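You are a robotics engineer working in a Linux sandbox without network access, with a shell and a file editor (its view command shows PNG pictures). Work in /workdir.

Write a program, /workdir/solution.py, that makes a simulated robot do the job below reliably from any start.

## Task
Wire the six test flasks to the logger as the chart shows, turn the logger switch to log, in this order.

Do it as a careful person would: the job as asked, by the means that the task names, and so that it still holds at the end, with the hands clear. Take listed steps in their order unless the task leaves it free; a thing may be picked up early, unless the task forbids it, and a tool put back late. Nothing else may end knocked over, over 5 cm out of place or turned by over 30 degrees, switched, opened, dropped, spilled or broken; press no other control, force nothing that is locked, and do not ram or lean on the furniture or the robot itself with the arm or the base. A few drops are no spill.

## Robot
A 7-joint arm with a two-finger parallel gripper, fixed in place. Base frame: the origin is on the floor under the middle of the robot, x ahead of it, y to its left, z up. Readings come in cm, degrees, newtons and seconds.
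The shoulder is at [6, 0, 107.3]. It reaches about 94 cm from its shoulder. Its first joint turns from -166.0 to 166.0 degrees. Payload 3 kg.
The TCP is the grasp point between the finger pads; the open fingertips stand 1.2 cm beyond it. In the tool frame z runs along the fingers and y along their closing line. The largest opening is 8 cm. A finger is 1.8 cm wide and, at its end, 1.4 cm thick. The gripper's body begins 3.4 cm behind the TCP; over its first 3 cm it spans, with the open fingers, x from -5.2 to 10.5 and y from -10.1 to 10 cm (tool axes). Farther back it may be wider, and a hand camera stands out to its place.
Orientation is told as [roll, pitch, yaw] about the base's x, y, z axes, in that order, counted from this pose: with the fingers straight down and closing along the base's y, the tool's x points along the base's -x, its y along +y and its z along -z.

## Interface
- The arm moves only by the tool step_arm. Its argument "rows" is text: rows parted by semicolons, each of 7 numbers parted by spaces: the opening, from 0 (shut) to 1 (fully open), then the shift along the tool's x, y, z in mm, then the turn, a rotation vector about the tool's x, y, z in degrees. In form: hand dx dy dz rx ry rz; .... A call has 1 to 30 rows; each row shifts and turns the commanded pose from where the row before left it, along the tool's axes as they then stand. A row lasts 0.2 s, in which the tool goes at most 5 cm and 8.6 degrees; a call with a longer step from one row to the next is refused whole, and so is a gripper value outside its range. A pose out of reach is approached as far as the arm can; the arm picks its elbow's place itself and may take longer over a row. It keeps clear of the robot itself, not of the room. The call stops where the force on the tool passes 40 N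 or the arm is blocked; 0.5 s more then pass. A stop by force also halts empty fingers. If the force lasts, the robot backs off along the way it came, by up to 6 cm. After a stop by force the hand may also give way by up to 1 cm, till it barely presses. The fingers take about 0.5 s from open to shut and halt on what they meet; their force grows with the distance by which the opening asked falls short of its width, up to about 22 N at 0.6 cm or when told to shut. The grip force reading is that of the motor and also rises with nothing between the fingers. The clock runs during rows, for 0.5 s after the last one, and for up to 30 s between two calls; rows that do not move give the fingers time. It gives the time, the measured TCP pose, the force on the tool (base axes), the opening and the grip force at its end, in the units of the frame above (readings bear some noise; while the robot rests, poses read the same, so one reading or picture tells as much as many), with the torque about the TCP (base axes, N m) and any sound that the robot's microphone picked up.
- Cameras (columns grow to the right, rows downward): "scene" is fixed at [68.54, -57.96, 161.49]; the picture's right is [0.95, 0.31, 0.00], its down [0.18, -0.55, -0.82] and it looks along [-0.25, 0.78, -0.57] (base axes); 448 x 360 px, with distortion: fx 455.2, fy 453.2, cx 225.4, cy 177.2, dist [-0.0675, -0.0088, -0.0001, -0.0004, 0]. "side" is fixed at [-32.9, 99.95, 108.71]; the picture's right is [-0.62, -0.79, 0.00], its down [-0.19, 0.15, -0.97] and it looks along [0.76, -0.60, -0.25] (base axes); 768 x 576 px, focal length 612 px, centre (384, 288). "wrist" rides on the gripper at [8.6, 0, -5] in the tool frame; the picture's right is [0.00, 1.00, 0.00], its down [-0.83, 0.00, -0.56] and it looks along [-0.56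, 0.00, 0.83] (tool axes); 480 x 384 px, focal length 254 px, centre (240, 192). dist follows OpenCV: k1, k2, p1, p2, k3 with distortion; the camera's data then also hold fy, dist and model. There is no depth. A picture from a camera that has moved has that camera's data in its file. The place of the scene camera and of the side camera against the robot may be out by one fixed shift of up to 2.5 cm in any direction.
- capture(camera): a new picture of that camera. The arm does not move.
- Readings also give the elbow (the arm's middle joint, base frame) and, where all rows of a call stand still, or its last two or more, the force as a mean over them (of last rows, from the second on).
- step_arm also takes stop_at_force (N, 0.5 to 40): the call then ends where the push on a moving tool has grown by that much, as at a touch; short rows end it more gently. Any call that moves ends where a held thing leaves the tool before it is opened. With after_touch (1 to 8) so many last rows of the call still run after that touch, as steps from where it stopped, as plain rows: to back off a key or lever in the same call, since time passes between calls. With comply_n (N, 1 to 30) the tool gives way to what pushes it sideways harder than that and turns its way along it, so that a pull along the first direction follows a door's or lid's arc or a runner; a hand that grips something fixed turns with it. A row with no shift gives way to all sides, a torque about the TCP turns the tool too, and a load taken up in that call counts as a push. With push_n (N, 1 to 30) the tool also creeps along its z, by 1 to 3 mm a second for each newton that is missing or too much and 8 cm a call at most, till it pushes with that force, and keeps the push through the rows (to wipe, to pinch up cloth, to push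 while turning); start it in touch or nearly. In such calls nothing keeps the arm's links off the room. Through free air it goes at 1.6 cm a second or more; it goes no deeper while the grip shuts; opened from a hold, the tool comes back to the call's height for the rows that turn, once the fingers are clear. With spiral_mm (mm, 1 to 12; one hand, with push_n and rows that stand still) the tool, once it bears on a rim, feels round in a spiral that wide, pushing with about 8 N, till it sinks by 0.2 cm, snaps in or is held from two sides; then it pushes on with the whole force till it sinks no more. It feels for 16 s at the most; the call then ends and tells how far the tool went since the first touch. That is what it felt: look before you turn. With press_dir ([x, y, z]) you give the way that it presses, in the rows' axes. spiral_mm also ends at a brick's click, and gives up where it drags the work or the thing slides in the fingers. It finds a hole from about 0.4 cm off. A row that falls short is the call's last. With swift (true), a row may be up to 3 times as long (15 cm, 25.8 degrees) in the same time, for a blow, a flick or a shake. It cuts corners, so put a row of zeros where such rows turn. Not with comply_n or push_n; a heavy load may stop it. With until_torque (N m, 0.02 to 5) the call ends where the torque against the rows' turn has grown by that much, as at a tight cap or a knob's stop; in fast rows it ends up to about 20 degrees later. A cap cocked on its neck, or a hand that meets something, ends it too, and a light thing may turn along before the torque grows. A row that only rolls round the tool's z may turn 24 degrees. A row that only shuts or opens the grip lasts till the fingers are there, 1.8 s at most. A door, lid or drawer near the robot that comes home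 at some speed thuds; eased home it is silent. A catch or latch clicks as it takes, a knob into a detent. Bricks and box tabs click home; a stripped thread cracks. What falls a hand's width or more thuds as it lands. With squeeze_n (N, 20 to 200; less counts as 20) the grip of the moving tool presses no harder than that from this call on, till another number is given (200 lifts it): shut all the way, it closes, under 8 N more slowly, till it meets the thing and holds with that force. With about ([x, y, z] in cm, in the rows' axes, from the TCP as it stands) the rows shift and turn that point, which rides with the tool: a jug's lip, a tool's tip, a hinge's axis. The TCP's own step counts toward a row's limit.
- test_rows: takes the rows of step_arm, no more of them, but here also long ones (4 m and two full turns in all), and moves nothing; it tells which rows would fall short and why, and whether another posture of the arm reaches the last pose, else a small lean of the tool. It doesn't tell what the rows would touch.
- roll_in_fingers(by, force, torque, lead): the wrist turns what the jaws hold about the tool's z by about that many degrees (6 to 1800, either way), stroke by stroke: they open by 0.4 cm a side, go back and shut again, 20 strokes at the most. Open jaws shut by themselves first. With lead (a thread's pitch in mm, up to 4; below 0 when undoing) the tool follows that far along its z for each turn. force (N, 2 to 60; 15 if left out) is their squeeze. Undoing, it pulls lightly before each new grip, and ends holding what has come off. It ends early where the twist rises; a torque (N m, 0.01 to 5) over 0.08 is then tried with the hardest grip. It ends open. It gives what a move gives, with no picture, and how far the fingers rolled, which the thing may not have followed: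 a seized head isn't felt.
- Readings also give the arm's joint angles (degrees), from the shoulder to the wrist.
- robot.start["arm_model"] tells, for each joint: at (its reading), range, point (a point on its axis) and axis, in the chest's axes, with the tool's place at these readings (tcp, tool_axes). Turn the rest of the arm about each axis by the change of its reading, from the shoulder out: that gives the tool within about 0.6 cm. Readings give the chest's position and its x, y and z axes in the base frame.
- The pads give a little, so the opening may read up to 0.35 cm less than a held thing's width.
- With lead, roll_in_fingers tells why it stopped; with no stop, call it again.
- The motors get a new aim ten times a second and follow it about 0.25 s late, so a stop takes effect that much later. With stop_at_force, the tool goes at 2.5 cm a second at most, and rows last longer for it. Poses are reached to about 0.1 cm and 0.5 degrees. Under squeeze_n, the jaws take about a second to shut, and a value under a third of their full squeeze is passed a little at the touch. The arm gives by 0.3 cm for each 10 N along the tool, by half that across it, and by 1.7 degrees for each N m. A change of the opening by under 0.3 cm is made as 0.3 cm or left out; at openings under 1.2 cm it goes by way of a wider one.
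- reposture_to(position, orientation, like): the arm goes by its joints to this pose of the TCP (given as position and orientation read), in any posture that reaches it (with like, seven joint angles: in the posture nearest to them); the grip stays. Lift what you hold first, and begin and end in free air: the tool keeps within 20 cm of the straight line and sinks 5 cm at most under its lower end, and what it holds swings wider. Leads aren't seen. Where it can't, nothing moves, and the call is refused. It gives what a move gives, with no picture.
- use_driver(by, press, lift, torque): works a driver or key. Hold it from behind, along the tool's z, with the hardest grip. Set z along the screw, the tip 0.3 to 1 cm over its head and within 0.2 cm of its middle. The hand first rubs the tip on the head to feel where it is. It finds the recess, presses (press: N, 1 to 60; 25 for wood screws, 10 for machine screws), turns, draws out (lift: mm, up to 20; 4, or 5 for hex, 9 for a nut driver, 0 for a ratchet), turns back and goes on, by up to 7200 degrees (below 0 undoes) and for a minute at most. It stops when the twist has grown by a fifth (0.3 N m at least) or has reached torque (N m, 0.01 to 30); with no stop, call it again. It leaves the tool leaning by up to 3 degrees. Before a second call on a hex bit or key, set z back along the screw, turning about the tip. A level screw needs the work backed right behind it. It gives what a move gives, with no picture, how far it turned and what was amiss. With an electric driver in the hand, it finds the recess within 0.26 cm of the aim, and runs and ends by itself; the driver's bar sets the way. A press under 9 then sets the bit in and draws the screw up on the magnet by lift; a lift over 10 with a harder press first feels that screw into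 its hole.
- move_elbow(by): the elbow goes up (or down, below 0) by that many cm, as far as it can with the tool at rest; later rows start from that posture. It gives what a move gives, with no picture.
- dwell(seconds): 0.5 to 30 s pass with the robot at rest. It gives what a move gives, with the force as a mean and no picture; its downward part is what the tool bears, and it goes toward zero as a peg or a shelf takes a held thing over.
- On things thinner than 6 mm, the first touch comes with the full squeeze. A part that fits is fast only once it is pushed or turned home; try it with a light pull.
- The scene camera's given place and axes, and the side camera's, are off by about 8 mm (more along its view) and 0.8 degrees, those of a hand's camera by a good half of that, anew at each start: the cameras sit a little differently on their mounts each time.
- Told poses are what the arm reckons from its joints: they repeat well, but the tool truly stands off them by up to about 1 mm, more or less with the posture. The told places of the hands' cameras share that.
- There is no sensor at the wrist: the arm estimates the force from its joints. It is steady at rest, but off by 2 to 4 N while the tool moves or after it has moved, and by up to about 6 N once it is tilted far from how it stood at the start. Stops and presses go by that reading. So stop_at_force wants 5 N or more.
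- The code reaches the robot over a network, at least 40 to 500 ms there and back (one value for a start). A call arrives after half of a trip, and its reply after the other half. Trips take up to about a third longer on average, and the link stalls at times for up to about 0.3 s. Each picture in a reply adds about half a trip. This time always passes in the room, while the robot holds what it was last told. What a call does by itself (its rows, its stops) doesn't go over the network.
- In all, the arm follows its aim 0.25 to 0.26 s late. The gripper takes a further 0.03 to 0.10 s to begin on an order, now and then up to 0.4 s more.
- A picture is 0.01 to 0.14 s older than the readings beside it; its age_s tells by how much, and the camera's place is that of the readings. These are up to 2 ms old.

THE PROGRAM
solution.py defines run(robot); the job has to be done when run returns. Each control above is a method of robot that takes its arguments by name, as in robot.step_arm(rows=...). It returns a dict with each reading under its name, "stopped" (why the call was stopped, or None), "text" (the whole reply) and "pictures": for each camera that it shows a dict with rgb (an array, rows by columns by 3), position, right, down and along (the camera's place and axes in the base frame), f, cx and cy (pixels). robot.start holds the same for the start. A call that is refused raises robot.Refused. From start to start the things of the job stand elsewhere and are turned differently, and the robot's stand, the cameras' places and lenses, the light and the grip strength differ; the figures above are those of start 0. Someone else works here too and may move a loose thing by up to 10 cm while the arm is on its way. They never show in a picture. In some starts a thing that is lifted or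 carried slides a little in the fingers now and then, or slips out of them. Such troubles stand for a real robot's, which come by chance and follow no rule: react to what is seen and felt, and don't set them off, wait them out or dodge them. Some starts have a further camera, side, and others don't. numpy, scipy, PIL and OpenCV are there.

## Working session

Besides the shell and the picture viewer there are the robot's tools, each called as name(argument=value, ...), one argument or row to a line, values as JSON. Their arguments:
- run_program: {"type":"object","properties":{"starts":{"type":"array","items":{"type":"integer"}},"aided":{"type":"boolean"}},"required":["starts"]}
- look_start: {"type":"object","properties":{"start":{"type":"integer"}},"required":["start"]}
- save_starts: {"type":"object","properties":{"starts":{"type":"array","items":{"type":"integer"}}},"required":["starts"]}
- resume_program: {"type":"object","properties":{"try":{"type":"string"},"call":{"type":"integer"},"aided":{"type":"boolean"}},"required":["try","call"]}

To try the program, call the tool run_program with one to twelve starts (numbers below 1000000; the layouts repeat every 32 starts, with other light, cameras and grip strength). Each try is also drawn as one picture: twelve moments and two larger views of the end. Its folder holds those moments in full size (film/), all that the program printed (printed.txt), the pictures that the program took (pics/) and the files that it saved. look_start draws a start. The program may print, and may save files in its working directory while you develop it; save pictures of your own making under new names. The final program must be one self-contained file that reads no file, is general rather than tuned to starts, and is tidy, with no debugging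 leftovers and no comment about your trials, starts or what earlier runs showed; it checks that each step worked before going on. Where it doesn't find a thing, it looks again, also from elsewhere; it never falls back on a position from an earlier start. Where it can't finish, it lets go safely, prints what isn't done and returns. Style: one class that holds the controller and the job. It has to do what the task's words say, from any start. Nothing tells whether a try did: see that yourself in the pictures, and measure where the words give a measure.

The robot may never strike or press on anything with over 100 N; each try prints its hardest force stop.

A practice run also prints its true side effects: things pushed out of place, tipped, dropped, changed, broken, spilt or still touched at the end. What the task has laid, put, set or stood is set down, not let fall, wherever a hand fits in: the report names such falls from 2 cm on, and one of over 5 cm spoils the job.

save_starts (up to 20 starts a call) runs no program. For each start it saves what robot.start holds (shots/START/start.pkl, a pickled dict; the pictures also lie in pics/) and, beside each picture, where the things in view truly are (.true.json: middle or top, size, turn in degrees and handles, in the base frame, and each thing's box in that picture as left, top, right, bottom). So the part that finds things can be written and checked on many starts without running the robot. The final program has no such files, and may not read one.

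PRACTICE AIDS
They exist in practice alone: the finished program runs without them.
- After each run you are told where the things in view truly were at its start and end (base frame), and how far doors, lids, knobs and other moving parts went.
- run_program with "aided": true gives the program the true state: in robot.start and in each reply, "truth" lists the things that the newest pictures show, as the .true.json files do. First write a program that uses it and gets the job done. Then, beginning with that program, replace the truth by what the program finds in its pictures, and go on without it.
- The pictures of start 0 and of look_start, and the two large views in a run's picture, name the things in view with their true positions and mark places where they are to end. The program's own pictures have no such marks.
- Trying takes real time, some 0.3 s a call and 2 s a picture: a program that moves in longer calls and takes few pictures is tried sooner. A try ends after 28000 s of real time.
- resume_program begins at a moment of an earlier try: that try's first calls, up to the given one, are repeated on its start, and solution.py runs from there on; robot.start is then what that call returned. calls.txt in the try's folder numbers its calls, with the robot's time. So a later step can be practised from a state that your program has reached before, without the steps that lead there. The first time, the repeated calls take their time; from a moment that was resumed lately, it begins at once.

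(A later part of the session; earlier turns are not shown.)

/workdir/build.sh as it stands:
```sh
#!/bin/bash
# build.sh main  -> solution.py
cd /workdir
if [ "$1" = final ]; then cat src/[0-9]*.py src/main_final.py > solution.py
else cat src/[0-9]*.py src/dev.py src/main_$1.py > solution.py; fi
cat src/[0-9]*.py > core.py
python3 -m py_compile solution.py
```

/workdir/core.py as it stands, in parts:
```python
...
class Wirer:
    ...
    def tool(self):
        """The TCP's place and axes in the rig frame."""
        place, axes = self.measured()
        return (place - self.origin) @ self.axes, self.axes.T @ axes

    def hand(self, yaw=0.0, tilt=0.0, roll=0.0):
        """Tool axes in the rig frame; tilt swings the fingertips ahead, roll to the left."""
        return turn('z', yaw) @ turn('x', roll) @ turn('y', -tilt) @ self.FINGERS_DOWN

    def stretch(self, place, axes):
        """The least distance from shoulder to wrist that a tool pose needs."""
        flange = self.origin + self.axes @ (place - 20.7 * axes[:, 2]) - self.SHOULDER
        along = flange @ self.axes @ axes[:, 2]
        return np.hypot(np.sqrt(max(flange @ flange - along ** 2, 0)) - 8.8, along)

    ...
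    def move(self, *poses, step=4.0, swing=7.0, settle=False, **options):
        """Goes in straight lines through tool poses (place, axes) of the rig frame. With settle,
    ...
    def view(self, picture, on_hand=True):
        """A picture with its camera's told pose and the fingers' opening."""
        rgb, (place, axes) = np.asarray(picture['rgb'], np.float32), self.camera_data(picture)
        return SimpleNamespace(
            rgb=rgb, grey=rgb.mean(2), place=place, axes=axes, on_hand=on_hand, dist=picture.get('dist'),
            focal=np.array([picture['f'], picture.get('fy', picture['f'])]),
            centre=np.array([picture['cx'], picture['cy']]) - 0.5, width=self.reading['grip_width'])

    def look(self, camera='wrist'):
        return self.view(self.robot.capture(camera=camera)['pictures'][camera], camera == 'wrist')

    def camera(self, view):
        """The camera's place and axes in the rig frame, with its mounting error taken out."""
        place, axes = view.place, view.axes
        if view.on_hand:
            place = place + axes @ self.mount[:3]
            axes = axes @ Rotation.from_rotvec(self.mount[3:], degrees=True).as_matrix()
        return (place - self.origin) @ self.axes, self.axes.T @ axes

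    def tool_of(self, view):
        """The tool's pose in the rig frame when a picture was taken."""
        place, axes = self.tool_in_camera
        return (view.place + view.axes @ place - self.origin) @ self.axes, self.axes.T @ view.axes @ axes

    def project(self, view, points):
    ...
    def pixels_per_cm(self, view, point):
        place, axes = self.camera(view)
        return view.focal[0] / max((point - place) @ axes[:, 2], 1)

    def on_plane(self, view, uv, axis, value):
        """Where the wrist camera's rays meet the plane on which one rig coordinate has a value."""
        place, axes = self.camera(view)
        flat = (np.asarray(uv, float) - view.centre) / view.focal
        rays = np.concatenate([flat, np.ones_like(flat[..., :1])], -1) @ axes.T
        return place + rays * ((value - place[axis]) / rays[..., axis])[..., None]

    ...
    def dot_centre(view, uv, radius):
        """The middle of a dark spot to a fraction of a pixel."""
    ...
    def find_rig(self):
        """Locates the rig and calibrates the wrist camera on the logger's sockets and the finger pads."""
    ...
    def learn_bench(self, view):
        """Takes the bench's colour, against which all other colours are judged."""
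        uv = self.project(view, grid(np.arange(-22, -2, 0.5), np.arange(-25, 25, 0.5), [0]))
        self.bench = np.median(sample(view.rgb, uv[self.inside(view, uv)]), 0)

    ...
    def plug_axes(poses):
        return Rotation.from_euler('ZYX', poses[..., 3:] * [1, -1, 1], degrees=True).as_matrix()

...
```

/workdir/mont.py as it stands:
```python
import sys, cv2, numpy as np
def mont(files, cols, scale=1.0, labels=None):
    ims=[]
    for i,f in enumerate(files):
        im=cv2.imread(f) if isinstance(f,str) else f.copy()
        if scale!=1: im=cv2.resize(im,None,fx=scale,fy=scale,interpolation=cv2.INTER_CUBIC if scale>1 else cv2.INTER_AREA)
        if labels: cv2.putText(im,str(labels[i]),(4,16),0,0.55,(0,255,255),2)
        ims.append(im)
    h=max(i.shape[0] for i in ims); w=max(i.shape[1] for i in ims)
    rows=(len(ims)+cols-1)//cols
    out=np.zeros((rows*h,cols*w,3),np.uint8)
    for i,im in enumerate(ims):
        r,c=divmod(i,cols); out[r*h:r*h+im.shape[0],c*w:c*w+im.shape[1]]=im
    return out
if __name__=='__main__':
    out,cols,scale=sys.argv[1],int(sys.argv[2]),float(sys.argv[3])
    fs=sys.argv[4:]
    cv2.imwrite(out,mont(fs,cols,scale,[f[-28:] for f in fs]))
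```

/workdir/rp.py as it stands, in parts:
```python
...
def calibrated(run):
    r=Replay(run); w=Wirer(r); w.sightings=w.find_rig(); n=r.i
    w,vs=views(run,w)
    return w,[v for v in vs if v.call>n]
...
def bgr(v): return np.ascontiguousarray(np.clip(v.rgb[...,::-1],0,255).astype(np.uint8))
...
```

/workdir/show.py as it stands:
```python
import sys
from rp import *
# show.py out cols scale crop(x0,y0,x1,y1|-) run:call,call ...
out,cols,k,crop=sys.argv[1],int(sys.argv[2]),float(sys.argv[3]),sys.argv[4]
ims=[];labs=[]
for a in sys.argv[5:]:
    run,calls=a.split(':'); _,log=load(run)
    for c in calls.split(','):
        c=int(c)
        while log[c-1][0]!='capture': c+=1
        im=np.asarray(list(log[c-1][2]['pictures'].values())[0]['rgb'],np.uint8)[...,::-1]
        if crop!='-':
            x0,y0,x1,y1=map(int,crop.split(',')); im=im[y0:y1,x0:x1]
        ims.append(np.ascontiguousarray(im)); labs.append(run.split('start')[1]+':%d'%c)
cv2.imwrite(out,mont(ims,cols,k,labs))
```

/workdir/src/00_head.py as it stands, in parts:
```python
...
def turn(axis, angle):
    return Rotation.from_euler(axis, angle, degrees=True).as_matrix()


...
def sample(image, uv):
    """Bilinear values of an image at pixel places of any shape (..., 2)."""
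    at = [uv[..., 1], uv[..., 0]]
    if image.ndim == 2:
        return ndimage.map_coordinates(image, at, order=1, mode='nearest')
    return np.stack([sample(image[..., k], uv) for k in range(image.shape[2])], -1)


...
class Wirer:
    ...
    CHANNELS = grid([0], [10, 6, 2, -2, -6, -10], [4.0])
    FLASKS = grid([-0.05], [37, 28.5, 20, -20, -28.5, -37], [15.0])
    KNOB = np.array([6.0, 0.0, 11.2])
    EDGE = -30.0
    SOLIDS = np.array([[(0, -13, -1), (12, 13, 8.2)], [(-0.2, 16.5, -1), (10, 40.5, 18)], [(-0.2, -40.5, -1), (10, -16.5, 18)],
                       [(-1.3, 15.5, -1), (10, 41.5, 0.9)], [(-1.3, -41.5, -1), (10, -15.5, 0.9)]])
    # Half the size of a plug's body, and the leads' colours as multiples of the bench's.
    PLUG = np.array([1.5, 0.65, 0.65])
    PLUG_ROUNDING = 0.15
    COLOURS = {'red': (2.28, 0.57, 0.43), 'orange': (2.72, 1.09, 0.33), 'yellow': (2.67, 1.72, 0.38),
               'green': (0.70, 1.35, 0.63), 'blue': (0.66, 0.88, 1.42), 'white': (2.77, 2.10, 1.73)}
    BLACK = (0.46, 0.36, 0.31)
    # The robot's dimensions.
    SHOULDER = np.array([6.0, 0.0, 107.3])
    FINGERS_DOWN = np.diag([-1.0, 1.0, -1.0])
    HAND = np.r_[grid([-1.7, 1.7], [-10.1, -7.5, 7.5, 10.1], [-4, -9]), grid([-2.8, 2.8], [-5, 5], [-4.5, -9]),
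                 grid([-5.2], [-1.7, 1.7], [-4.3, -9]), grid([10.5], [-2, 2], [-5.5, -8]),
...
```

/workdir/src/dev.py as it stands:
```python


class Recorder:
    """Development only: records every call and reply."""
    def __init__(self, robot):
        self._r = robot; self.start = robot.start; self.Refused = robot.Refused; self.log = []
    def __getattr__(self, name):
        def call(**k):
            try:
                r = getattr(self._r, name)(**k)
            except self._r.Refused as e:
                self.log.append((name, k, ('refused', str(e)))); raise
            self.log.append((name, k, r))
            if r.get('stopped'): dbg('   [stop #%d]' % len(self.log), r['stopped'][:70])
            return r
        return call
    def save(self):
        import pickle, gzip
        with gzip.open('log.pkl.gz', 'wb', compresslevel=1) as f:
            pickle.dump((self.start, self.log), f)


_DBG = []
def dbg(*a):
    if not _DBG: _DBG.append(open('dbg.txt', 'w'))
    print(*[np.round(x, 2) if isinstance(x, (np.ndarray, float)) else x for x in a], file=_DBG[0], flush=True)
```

View /workdir/v/a.png

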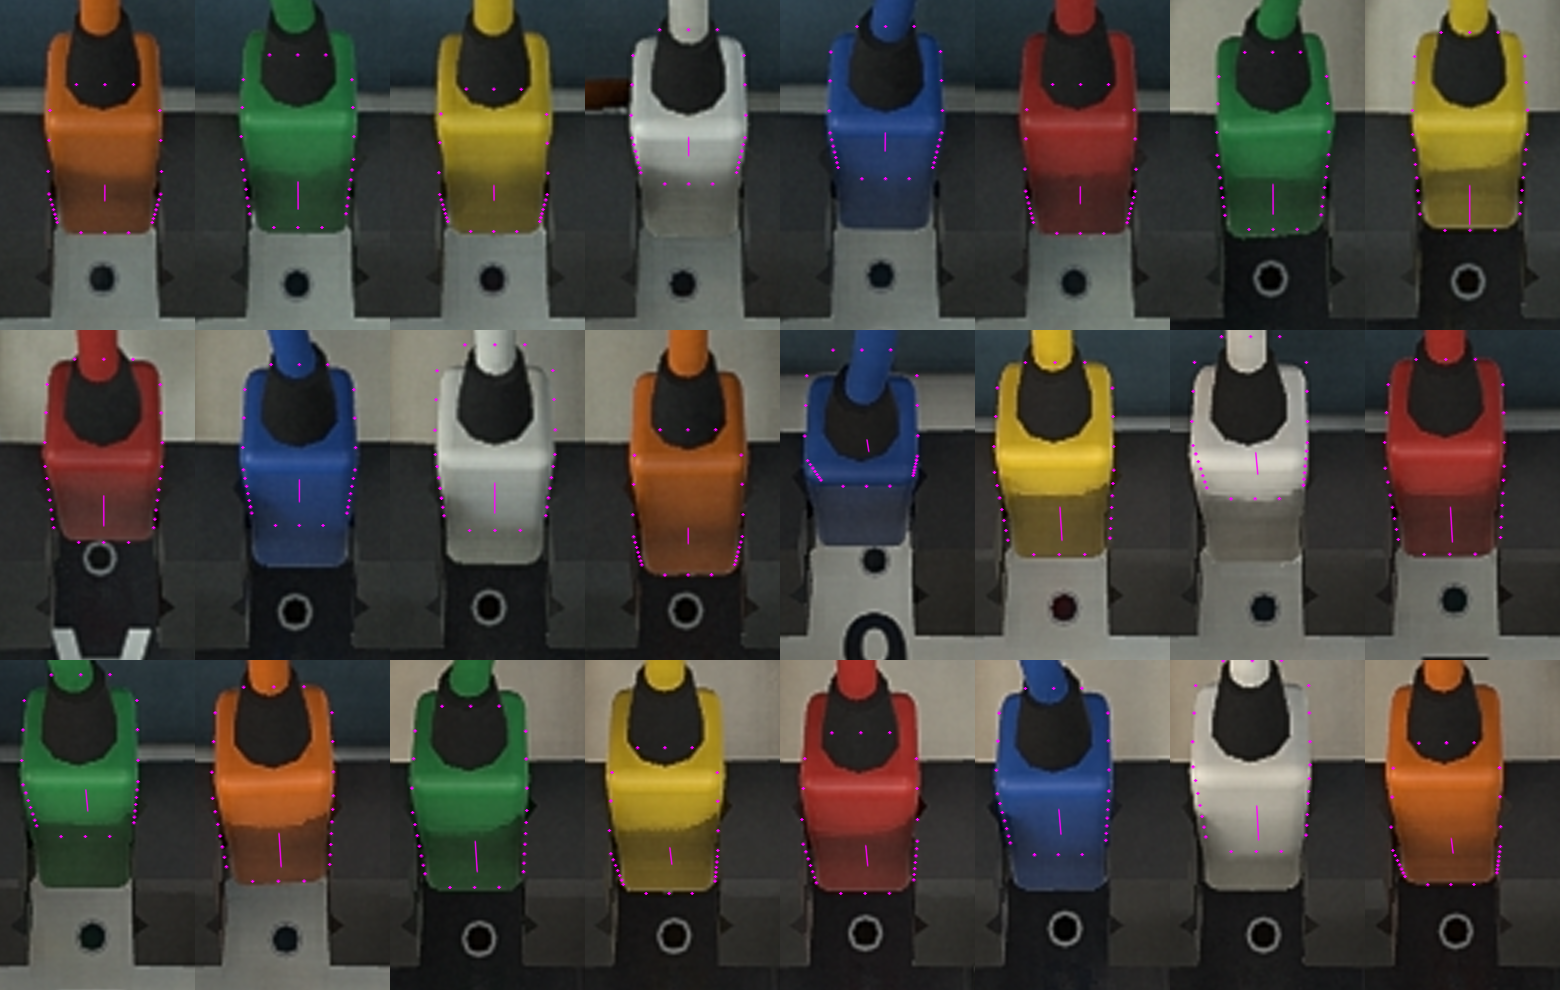

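```bash
cd /workdir && cat > src/45_held.py <<'E'

    def held_edges(self, view, poses):
        """Pixel places and normals of the edges of a plug that is seen from behind and above: the front of
        its top, its flanks, its lower rear corners and the root of its sleeve."""
        (long, wide, high), points = self.PLUG - self.PLUG_ROUNDING, []
        points += [(long, y, high, 0, 1, 0, 1) for y in np.linspace(-0.35, 0.35, 7)]
        for y in (-wide, wide):
            points += [(x, y, high, 1, 0, 0, 1) for x in (-1.2, -0.8, -0.2)]
            points += [(-long, y, z, 0, 0, 1, 1) for z in (-0.35, -0.1, 0.15, 0.4)]
            points += [(-long, y, -high, 0, 1, np.sign(y) * 0.6, 1)]
        points += [(-self.PLUG[0], self.SLEEVE * np.sin(a), self.SLEEVE * np.cos(a), 0, np.cos(a), -np.sin(a), 0)
                   for a in np.linspace(-1.2, 1.2, 7)]
        points, axes = np.array(points), self.plug_axes(poses).transpose(0, 2, 1)
        places = poses[:, None, :3] + points[:, :3] @ axes
        uv = self.project(view, places)
        along = self.project(view, places + 0.05 * points[:, 3:6] @ axes) - uv
        normals = along[..., ::-1] * [1, -1] / np.linalg.norm(along, axis=2, keepdims=True)
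        normals *= np.sign(((uv - self.project(view, poses[:, None, :3])) * normals).sum(2, keepdims=True))
        place, camera_axes = self.camera(view)
        scale = view.focal[0] / ((places - place) @ camera_axes[:, 2])
        return uv + normals * (self.PLUG_ROUNDING * points[:, 6] * scale)[..., None], normals

    def fit_held(self, view, pose):
        """The pose of the plug between the fingers, sought near the one it is believed to have."""
        def contrast(poses, reach):
            uv, normals = self.held_edges(view, poses)
            step = sample(image, uv + reach * normals) - sample(image, uv - reach * normals)
            return np.sqrt(np.linalg.norm(step, axis=2) / 40).mean(1) - 0.01 * np.linalg.norm((poses - pose) / spread, axis=1)

        image = cv2.GaussianBlur(view.rgb - 0.6 * view.grey[..., None], (0, 0), 0.6)
        spread = np.array([0.5, 0.1, 0.3, 0.5, 10, 1])
        random, poses = np.random.default_rng(0), np.array([pose], float)
        for shrink, count, reach in ((2, 4000, 2.5), (0.5, 1500, 1.8), (0.25, 800, 1.2), (0.1, 400, 1), (0.04, 300, 1)):
            tried = poses[random.integers(len(poses), size=count)]
            poses = np.vstack([poses, tried + random.uniform(-1, 1, tried.shape) * spread * shrink * [1, 1, 1, 0, 1, 0]])
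            scores = contrast(poses, reach)
            poses = poses[np.argsort(-scores)[:count // 80]]
        return poses[0], scores.max()
E
sed -i 's/    PLUG_ROUNDING = 0.15/    PLUG_ROUNDING = 0.15\n    SLEEVE = 0.43/' src/00_head.py; ./build.sh first
cat > t10.py <<'E'
from rp import *
import re,sys
np.set_printoptions(precision=2,suppress=True,linewidth=200,floatmode='fixed')
ims=[]
for run in ('008_start0','008_start7'):
    w,vs=calibrated(run); V={v.call:v for v in vs}; w.learn_bench(vs[0])
    txt=open(f'runs/{run}/dbg.txt').read()
    for blk in txt.split('-- ')[1:]:
        c=blk.split()[0]; n=int(re.search(r'stand (\d+)',blk).group(1)); ok='snap' in blk
        v=V[n]; tp,T=w.tool_of(v); g=V[n-2]; gp,G=w.tool_of(g)
        S=np.r_[w.CHANNELS,w.FLASKS]; s=S[np.linalg.norm(S-tp,axis=1).argmin()]
        yaw=lambda T:np.degrees(np.arctan2(-T[0,1],T[1,1]))
        R=turn('z',yaw(G)); ng=np.r_[gp+R@[0.5,0,0.65-gp[2]],yaw(G),0,0]
        pg,sg=w.fit_held(g,ng)
        nom=np.r_[tp+[0.5,0,0.65-gp[2]],yaw(T),0,0]
        pose,sc=w.fit_held(v,nom)
        tip=pose[:3]+3*w.plug_axes(pose)[:,0]
        uv=w.dot_centre(v,w.project(v,s),0.22*w.pixels_per_cm(v,s)); hole=w.on_plane(v,uv,0,s[0])
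        print('%3d'%n,c[:3],'OK ' if ok else 'BAD','table',(pg[:3]-ng[:3])@R,'%5.1f %.2f'%(pg[4],sg),'stand',pose[:3]-nom[:3],'%5.1f %.2f'%(pose[4],sc),'tip-hole',(tip-hole)[1:])
        im=cv2.resize(bgr(v),None,fx=3,fy=3,interpolation=cv2.INTER_CUBIC)
        for p in w.held_edges(v,pose[None])[0][0]: cv2.circle(im,tuple(np.rint((p+.5)*3-.5).astype(int)),1,(255,0,255),-1)
        ims.append(im[238*3:322*3,210*3:270*3])
cv2.imwrite('v/a.png',mont(ims,8,1))
E
python3 t10.py
```

```text
 21 ora OK  table [ 0.02 -0.03  0.01]   2.4 1.01 stand [ 0.04 -0.03  0.01]   2.8 1.07 tip-hole [0.02 0.09]
 37 gre OK  table [-0.03 -0.03  0.03]   2.4 0.80 stand [-0.02 -0.03  0.02]   2.1 0.86 tip-hole [0.02 0.02]
 53 yel OK  table [ 0.11 -0.02  0.04]   2.2 1.05 stand [ 0.12 -0.03  0.03]   2.3 1.12 tip-hole [0.04 0.04]
 69 whi OK  table [ 0.04 -0.02  0.03]   1.9 1.04 stand [ 0.05 -0.02  0.00]   1.2 1.00 tip-hole [ 0.10 -0.01]
 85 blu OK  table [-0.02 -0.00  0.04]   0.3 0.74 stand [ 0.05 -0.00  0.01]   0.6 0.87 tip-hole [0.07 0.00]
101 red OK  table [-0.03 -0.03  0.01]   2.4 0.97 stand [-0.00 -0.03 -0.00]   2.5 0.94 tip-hole [0.09 0.05]
117 gre OK  table [ 0.06 -0.01  0.03]   2.0 0.83 stand [ 0.11 -0.02  0.02]   2.5 0.87 tip-hole [0.04 0.07]
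133 yel BAD table [ 0.09 -0.01  0.01]   1.7 1.10 stand [ 0.28 -0.01 -0.07]   2.5 1.18 tip-hole [ 0.02 -0.10]
149 red BAD table [-0.02 -0.03  0.08]   2.1 0.93 stand [ 0.14 -0.03  0.04]   2.7 0.99 tip-hole [0.11 0.04]
165 blu OK  table [-0.02 -0.02  0.02]   1.1 0.80 stand [ 0.10 -0.03 -0.00]   2.1 0.96 tip-hole [0.08 0.04]
181 whi OK  table [-0.03 -0.01  0.04]   0.5 1.07 stand [ 0.04 -0.01  0.02]   1.4 1.00 tip-hole [0.11 0.09]
197 ora OK  table [-0.03 -0.02  0.10]   2.5 0.99 stand [ 0.12 -0.02  0.04]   3.2 1.06 tip-hole [0.04 0.19]
 21 blu OK  table [0.46 0.02 0.11]   1.9 0.77 stand [0.64 0.00 0.04]   1.6 0.85 tip-hole [-0.09  0.00]
 37 yel BAD table [ 0.05 -0.00  0.07]   0.4 1.15 stand [ 0.10 -0.01  0.03]   0.1 1.23 tip-hole [ 0.00 -0.09]
 53 whi OK  table [ 0.05 -0.01  0.07]   0.9 1.17 stand [ 0.06 -0.01  0.07]   0.9 1.10 tip-hole [-0.07 -0.02]
 69 red BAD table [0.08 0.01 0.04]   1.2 1.00 stand [ 0.12 -0.00  0.02]   1.4 1.03 tip-hole [-0.00  0.05]
 85 gre OK  table [-0.01 -0.01  0.05]   2.2 0.79 stand [ 0.03 -0.01  0.02]   1.4 0.86 tip-hole [-0.05 -0.03]
101 ora BAD table [-0.04 -0.02  0.07]  -0.3 1.11 stand [-0.02 -0.02  0.05]  -0.1 1.09 tip-hole [-0.04 -0.12]
117 gre OK  table [-0.04 -0.00  0.05]   1.0 0.81 stand [ 0.02 -0.01  0.02]   1.0 0.91 tip-hole [ 0.00 -0.02]
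133 yel OK  table [-0.02  0.01  0.08]   2.5 1.09 stand [ 0.08 -0.00  0.03]   2.9 1.19 tip-hole [0.02 0.11]
149 red OK  table [-0.03  0.00  0.04]   0.6 1.02 stand [ 0.01 -0.00  0.04]   1.2 1.09 tip-hole [0.07 0.11]
165 blu BAD table [-0.05 -0.00  0.41]  11.8 0.78 stand [ 0.11 -0.01  0.04]   0.9 1.00 tip-hole [-0.02  0.10]
181 whi OK  table [-0.13  0.01  0.05]   2.6 1.06 stand [-0.15  0.01  0.05]   2.6 1.06 tip-hole [-0.06  0.14]
197 ora OK  table [ 0.01 -0.01  0.06]   1.1 1.11 stand [ 0.08 -0.00  0.03]   1.3 1.14 tip-hole [-0.03 -0.01]
```

View /workdir/v/a.png

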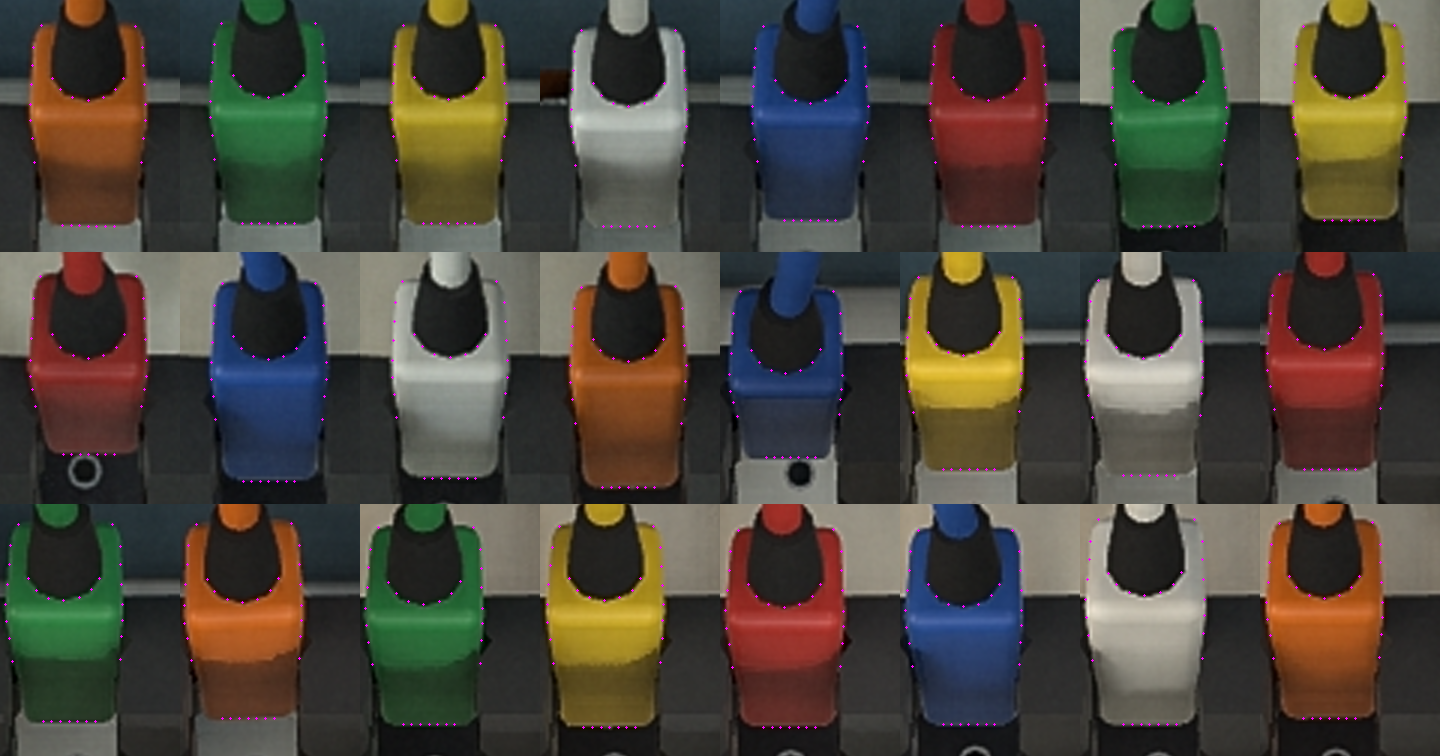

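```bash
cd /workdir
python3 show.py v/a.png 4 1.0 50,0,430,280 008_start0:13,29,45,61,77,93,109,125,141,157,173,189
```

```text
(no output)
```

View /workdir/v/a.png

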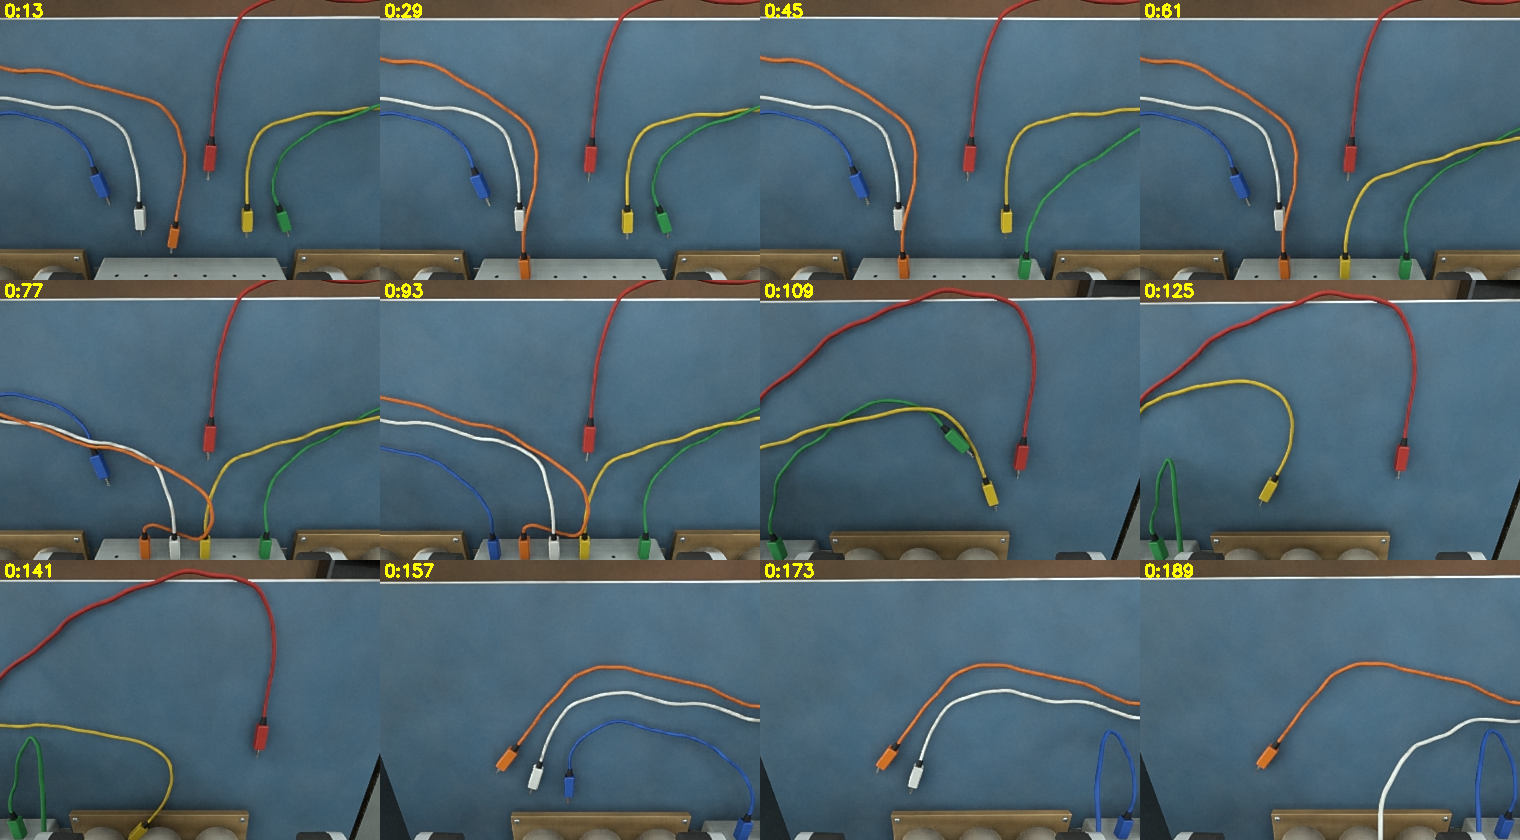

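```bash
cd /workdir && cat > src/main_survey.py <<'E'

def run(robot):
    rec = Recorder(robot)
    try:
        w = Wirer(rec)
        w.find_rig()
        for p, t in (((-8, 28.5, 23), 14), ((-8, -28.5, 23), 14), ((-2, 0, 42), 26), ((-15, 0, 24), -14)):
            if t == -14: w.move(((-10, 0, 30), w.hand(0, 0)))
            ok = w.move((p, w.hand(0, t)), settle=True); w.look()
            dbg(p, ok, (w.tool()[0] - p), w.stretch(np.array(p), w.hand(0, t)), w.reading['joint angles'])
    finally:
        rec.save()
E
./build.sh survey
```

```text
(no output)
```

run_program(
  starts=[0,3,4,5,9,22],
)

```text
start 0: the program ran to its end; ended at 26 s after 20 calls; force stops 0; side effects: none; picture: runs/009_start0/film.png
truly, at the start (base frame, cm): red lead middle [13.0, 52.9, 71.7]; red plug middle [10.5, 76.7, 73.6], turned -48.0 degrees; red plug middle [36.7, 47.1, 73.6], turned -48.0 degrees; yellow lead middle [20.4, 59.5, 73.2]; yellow plug middle [16.4, 78.3, 73.6], turned -42.0 degrees; yellow plug middle [39.2, 57.2, 73.6], turned -40.0 degrees; green lead middle [21.9, 57.3, 73.5]; green plug middle [14.0, 69.5, 73.7], turned -19.0 degrees; green plug middle [35.6, 60.7, 73.6], turned -21.0 degrees; blue lead middle [54.4, 26.9, 73.3]; blue plug middle [68.5, 28.4, 73.6], turned -31.0 degrees; blue plug middle [49.0, 40.0, 73.6], turned -31.0 degrees; white lead middle [51.8, 27.6, 73.2]; white plug middle [70.8, 24.3, 73.6], turned -46.0 degrees; white plug middle [49.2, 46.7, 73.6], turned -46.0 degrees; orange lead middle [48.2, 27.6, 73.2]
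truly, at the end (base frame, cm): red lead middle [13.0, 52.9, 71.7]; red plug middle [10.5, 76.7, 73.6], turned -48.0 degrees; red plug middle [36.7, 47.1, 73.6], turned -48.0 degrees; yellow lead middle [20.4, 59.5, 73.2]; yellow plug middle [16.4, 78.3, 73.6], turned -42.0 degrees; yellow plug middle [39.2, 57.2, 73.6], turned -40.0 degrees; green lead middle [21.9, 57.3, 73.5]; green plug middle [14.0, 69.5, 73.7], turned -19.0 degrees; green plug middle [35.6, 60.7, 73.6], turned -21.0 degrees; blue lead middle [54.4, 26.9, 73.3]; blue plug middle [68.5, 28.4, 73.6], turned -31.0 degrees; blue plug middle [49.0, 40.0, 73.6], turned -31.0 degrees; white lead middle [51.8, 27.6, 73.2]; white plug middle [70.8, 24.3, 73.6], turned -46.0 degrees; white plug middle [49.2, 46.7, 73.6], turned -46.0 degrees; orange lead middle [48.2, 27.6, 73.2]

start 3: the program ran to its end; ended at 32 s after 20 calls; force stops 0; side effects: none; picture: runs/009_start3/film.png
truly, at the start (base frame, cm): red lead middle [37.9, 29.9, 72.9]; red plug middle [49.1, 51.5, 73.6], turned -82.0 degrees; red plug middle [54.7, 12.4, 73.6], turned -82.0 degrees; yellow lead middle [45.3, 33.8, 73.2]; yellow plug middle [58.2, 48.1, 73.6], turned -96.0 degrees; yellow plug middle [55.0, 17.1, 73.6], turned -96.0 degrees; green lead middle [47.1, 34.2, 73.3]; green plug middle [57.3, 44.1, 73.6], turned -99.0 degrees; green plug middle [53.7, 21.7, 73.6], turned -99.0 degrees; blue lead middle [46.8, -13.9, 73.3]; blue plug middle [54.7, -25.4, 73.6], turned -90.0 degrees; blue plug middle [55.9, -2.6, 73.6], turned -90.0 degrees; white lead middle [47.0, -13.7, 73.2]; white plug middle [57.9, -29.4, 73.6], turned -92.0 degrees; white plug middle [58.9, 1.5, 73.6], turned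 -89.0 degrees; orange lead middle [38.7, -16.6, 73.1]
truly, at the end (base frame, cm): red lead middle [37.9, 29.9, 72.9]; red plug middle [49.1, 51.5, 73.6], turned -82.0 degrees; red plug middle [54.7, 12.4, 73.6], turned -82.0 degrees; yellow lead middle [45.3, 33.8, 73.2]; yellow plug middle [58.2, 48.1, 73.6], turned -96.0 degrees; yellow plug middle [55.0, 17.1, 73.6], turned -96.0 degrees; green lead middle [47.1, 34.2, 73.3]; green plug middle [57.3, 44.1, 73.6], turned -99.0 degrees; green plug middle [53.7, 21.7, 73.6], turned -99.0 degrees; blue lead middle [46.8, -13.9, 73.3]; blue plug middle [54.7, -25.4, 73.6], turned -90.0 degrees; blue plug middle [55.9, -2.6, 73.6], turned -90.0 degrees; white lead middle [47.0, -13.7, 73.2]; white plug middle [57.9, -29.4, 73.6], turned -92.0 degrees; white plug middle [58.9, 1.5, 73.6], turned -89.0 degrees; orange lead middle [38.7, -16.6, 73.1]

start 4: the program ran to its end; ended at 27 s after 20 calls; force stops 0; side effects: none; picture: runs/009_start4/film.png
truly, at the start (base frame, cm): red lead middle [16.7, 53.2, 73.2]; red plug middle [11.3, 77.0, 73.6], turned -42.0 degrees; red plug middle [40.9, 50.7, 73.6], turned -42.0 degrees; yellow lead middle [19.3, 59.3, 73.3]; yellow plug middle [16.7, 77.9, 73.6], turned -46.0 degrees; yellow plug middle [38.5, 55.8, 73.6], turned -48.0 degrees; green lead middle [18.0, 61.3, 73.4]; green plug middle [20.8, 74.8, 73.6], turned -66.0 degrees; green plug middle [30.7, 55.3, 73.7], turned -64.0 degrees; blue lead middle [52.3, 26.7, 73.3]; blue plug middle [66.3, 24.2, 73.6], turned -47.0 degrees; blue plug middle [50.8, 40.7, 73.6], turned -47.0 degrees; white lead middle [50.8, 27.7, 73.2]; white plug middle [68.8, 21.0, 73.6], turned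 -56.0 degrees; white plug middle [51.6, 46.8, 73.6], turned -56.0 degrees; orange lead middle [51.2, 27.0, 73.2]
truly, at the end (base frame, cm): red lead middle [16.7, 53.2, 73.2]; red plug middle [11.3, 77.0, 73.6], turned -42.0 degrees; red plug middle [40.9, 50.7, 73.6], turned -42.0 degrees; yellow lead middle [19.3, 59.3, 73.3]; yellow plug middle [16.7, 77.9, 73.6], turned -46.0 degrees; yellow plug middle [38.5, 55.8, 73.6], turned -48.0 degrees; green lead middle [18.0, 61.3, 73.4]; green plug middle [20.8, 74.8, 73.6], turned -66.0 degrees; green plug middle [30.7, 55.3, 73.7], turned -64.0 degrees; blue lead middle [52.3, 26.7, 73.3]; blue plug middle [66.3, 24.2, 73.6], turned -47.0 degrees; blue plug middle [50.8, 40.7, 73.6], turned -47.0 degrees; white lead middle [50.8, 27.7, 73.2]; white plug middle [68.8, 21.0, 73.6], turned -56.0 degrees; white plug middle [51.6, 46.8, 73.6], turned -56.0 degrees; orange lead middle [51.2, 27.0, 73.2]

start 5: the program ran to its end; ended at 24 s after 20 calls; force stops 0; side effects: none; picture: runs/009_start5/film.png
truly, at the start (base frame, cm): red lead middle [16.9, 58.0, 73.4]; red plug middle [14.7, 82.6, 73.6], turned -49.0 degrees; red plug middle [40.1, 52.5, 73.6], turned -50.0 degrees; yellow lead middle [20.5, 52.0, 73.2]; yellow plug middle [22.4, 71.1, 73.6], turned -59.0 degrees; yellow plug middle [38.4, 44.5, 73.6], turned -62.0 degrees; green lead middle [17.1, 55.0, 73.5]; green plug middle [15.1, 69.5, 73.6], turned -42.0 degrees; green plug middle [30.5, 52.8, 73.6], turned -42.0 degrees; blue lead middle [48.2, 24.5, 73.5]; blue plug middle [62.0, 21.9, 73.7], turned -47.0 degrees; blue plug middle [46.8, 38.8, 73.7], turned -46.0 degrees; white lead middle [50.9, 29.2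, 73.2]; white plug middle [69.5, 24.1, 73.6], turned -52.0 degrees; white plug middle [50.2, 48.4, 73.6], turned -52.0 degrees; orange lead middle [49.2, 25.7, 73.3]
truly, at the end (base frame, cm): red lead middle [16.9, 58.0, 73.4]; red plug middle [14.7, 82.6, 73.6], turned -49.0 degrees; red plug middle [40.1, 52.5, 73.6], turned -50.0 degrees; yellow lead middle [20.5, 52.0, 73.2]; yellow plug middle [22.4, 71.1, 73.6], turned -59.0 degrees; yellow plug middle [38.4, 44.5, 73.6], turned -62.0 degrees; green lead middle [17.1, 55.0, 73.5]; green plug middle [15.1, 69.5, 73.6], turned -42.0 degrees; green plug middle [30.5, 52.8, 73.6], turned -42.0 degrees; blue lead middle [48.2, 24.5, 73.5]; blue plug middle [62.0, 21.9, 73.7], turned -47.0 degrees; blue plug middle [46.8, 38.8, 73.7], turned -46.0 degrees; white lead middle [50.9, 29.2, 73.2]; white plug middle [69.5, 24.1, 73.6], turned -52.0 degrees; white plug middle [50.2, 48.4, 73.6], turned -52.0 degrees; orange lead middle [49.2, 25.7, 73.3]

start 9: the program ran to its end; ended at 34 s after 20 calls; force stops 0; side effects: none; picture: runs/009_start9/film.png
truly, at the start (base frame, cm): red lead middle [50.9, 30.9, 71.5]; red plug middle [63.1, 51.8, 73.6], turned -86.0 degrees; red plug middle [66.1, 12.4, 73.6], turned -86.0 degrees; yellow lead middle [56.3, 32.2, 73.2]; yellow plug middle [67.3, 48.1, 73.6], turned -88.0 degrees; yellow plug middle [68.1, 17.0, 73.6], turned -88.0 degrees; green lead middle [60.0, 33.8, 73.3]; green plug middle [70.9, 42.9, 73.6], turned -103.0 degrees; green plug middle [65.6, 20.8, 73.6], turned -103.0 degrees; blue lead middle [61.2, -13.1, 73.3]; blue plug middle [70.8, -23.5, 73.6], turned -84.0 degrees; blue plug middle [68.4, -0.9,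 73.6], turned -84.0 degrees; white lead middle [58.4, -12.3, 73.2]; white plug middle [69.3, -28.2, 73.6], turned -92.0 degrees; white plug middle [70.2, 2.9, 73.6], turned -92.0 degrees; orange lead middle [52.1, -18.0, 72.6]
truly, at the end (base frame, cm): red lead middle [50.9, 30.9, 71.5]; red plug middle [63.1, 51.8, 73.6], turned -86.0 degrees; red plug middle [66.1, 12.4, 73.6], turned -86.0 degrees; yellow lead middle [56.3, 32.2, 73.2]; yellow plug middle [67.3, 48.1, 73.6], turned -88.0 degrees; yellow plug middle [68.1, 17.0, 73.6], turned -88.0 degrees; green lead middle [60.0, 33.8, 73.3]; green plug middle [70.9, 42.9, 73.6], turned -103.0 degrees; green plug middle [65.6, 20.8, 73.6], turned -103.0 degrees; blue lead middle [61.2, -13.1, 73.3]; blue plug middle [70.8, -23.5, 73.6], turned -84.0 degrees; blue plug middle [68.4, -0.9, 73.6], turned -84.0 degrees; white lead middle [58.4, -12.3, 73.2]; white plug middle [69.3, -28.2, 73.6], turned -92.0 degrees; white plug middle [70.2, 2.9, 73.6], turned -92.0 degrees; orange lead middle [52.1, -18.0, 72.6]

start 22: the program ran to its end; ended at 27 s after 20 calls; force stops 0; side effects: none; picture: runs/009_start22/film.png
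truly, at the start (base frame, cm): red lead middle [13.1, 54.0, 72.5]; red plug middle [11.1, 78.2, 73.6], turned -50.0 degrees; red plug middle [36.7, 48.1, 73.6], turned -50.0 degrees; yellow lead middle [14.8, 55.2, 73.2]; yellow plug middle [13.0, 74.4, 73.6], turned -48.0 degrees; yellow plug middle [33.7, 51.2, 73.6], turned -48.0 degrees; green lead middle [19.1, 56.4, 73.3]; green plug middle [16.2, 70.3, 73.6], turned -41.0 degrees; green plug middle [33.2, 55.3, 73.6], turned -41.0 degrees; blue lead middle [53.2, 31.3, 73.3]; blue plug middle [66.6, 26.8, 73.6], turned -55.0 degrees; blue plug middle [53.8, 45.5, 73.6], turned -55.0 degrees; white lead middle [49.9, 26.3, 73.2]; white plug middle [68.9, 23.3, 73.6], turned -45.0 degrees; white plug middle [47.0, 45.4, 73.6], turned -45.0 degrees; orange lead middle [46.8, 25.5, 73.2]
truly, at the end (base frame, cm): red lead middle [13.1, 54.0, 72.5]; red plug middle [11.1, 78.2, 73.6], turned -50.0 degrees; red plug middle [36.7, 48.1, 73.6], turned -50.0 degrees; yellow lead middle [14.8, 55.2, 73.2]; yellow plug middle [13.0, 74.4, 73.6], turned -48.0 degrees; yellow plug middle [33.7, 51.2, 73.6], turned -48.0 degrees; green lead middle [19.1, 56.4, 73.3]; green plug middle [16.2, 70.3, 73.6], turned -41.0 degrees; green plug middle [33.2, 55.3, 73.6], turned -41.0 degrees; blue lead middle [53.2, 31.3, 73.3]; blue plug middle [66.6, 26.8, 73.6], turned -55.0 degrees; blue plug middle [53.8, 45.5, 73.6], turned -55.0 degrees; white lead middle [49.9, 26.3, 73.2]; white plug middle [68.9, 23.3, 73.6], turned -45.0 degrees; white plug middle [47.0, 45.4, 73.6], turned -45.0 degrees; orange lead middle [46.8, 25.5, 73.2]
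```

```bash
cd /workdir
cat runs/009_start{0,5,9}/dbg.txt | sed 's/  */ /g'; python3 show.py v/a.png 4 0.8 - 009_start0:13,15,17,20 009_start5:17 009_start3:17 009_start9:17 009_start22:17
```

```text
(-8, 28.5, 23) True [ 0.05 -0. 0.06] 60.72 [69.2, 33.2, 9.7, 91.6, -18.0, 44.7, 43.2]
(-8, -28.5, 23) True [ 0. -0.03 0.16] 52.78 [23.7, 20.0, 4.0, 112.7, 4.9, 34.0, -21.6]
(-2, 0, 42) True [-0.01 0.1 -0.06] 57.06 [42.8, 10.7, 11.4, 101.8, -8.5, 42.4, 13.2]
(-15, 0, 24) True [ 0.1 -0.08 -0.02] 54.22 [41.6, 17.1, 13.2, 109.5, -1.9, 67.2, 10.3]
(-8, 28.5, 23) True [-0.01 -0.07 0.01] 60.73 [60.4, 34.6, 20.3, 91.1, -25.7, 46.6, 47.5]
(-8, -28.5, 23) True [ 0.17 -0.08 0.02] 52.83 [10.6, 21.3, 17.6, 112.4, -3.4, 33.8, -16.3]
(-2, 0, 42) True [ 0.02 -0.02 0.06] 57.09 [30.1, 11.7, 24.8, 101.3, -12.5, 43.2, 15.6]
(-15, 0, 24) True [ 0.06 -0.01 -0.06] 54.25 [30.1, 18.5, 25.6, 109.4, -5.9, 67.6, 13.2]
(-8, 28.5, 23) True [-0.03 0.01 0.01] 63.76 [32.7, 38.8, -1.7, 82.0, -8.4, 47.7, 36.7]
(-8, -28.5, 23) True [ 0.11 -0.04 0.11] 55.56 [-12.6, 24.7, -4.0, 105.8, 9.4, 36.2, -23.1]
(-2, 0, 42) True [ 0.09 -0.02 -0.1 ] 60.02 [9.2, 16.7, -0.9, 93.5, -4.6, 44.4, 11.1]
(-15, 0, 24) True [ 0.08 -0.08 0.05] 57.38 [7.8, 22.4, 1.1, 101.1, 1.8, 70.4, 8.0]
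```

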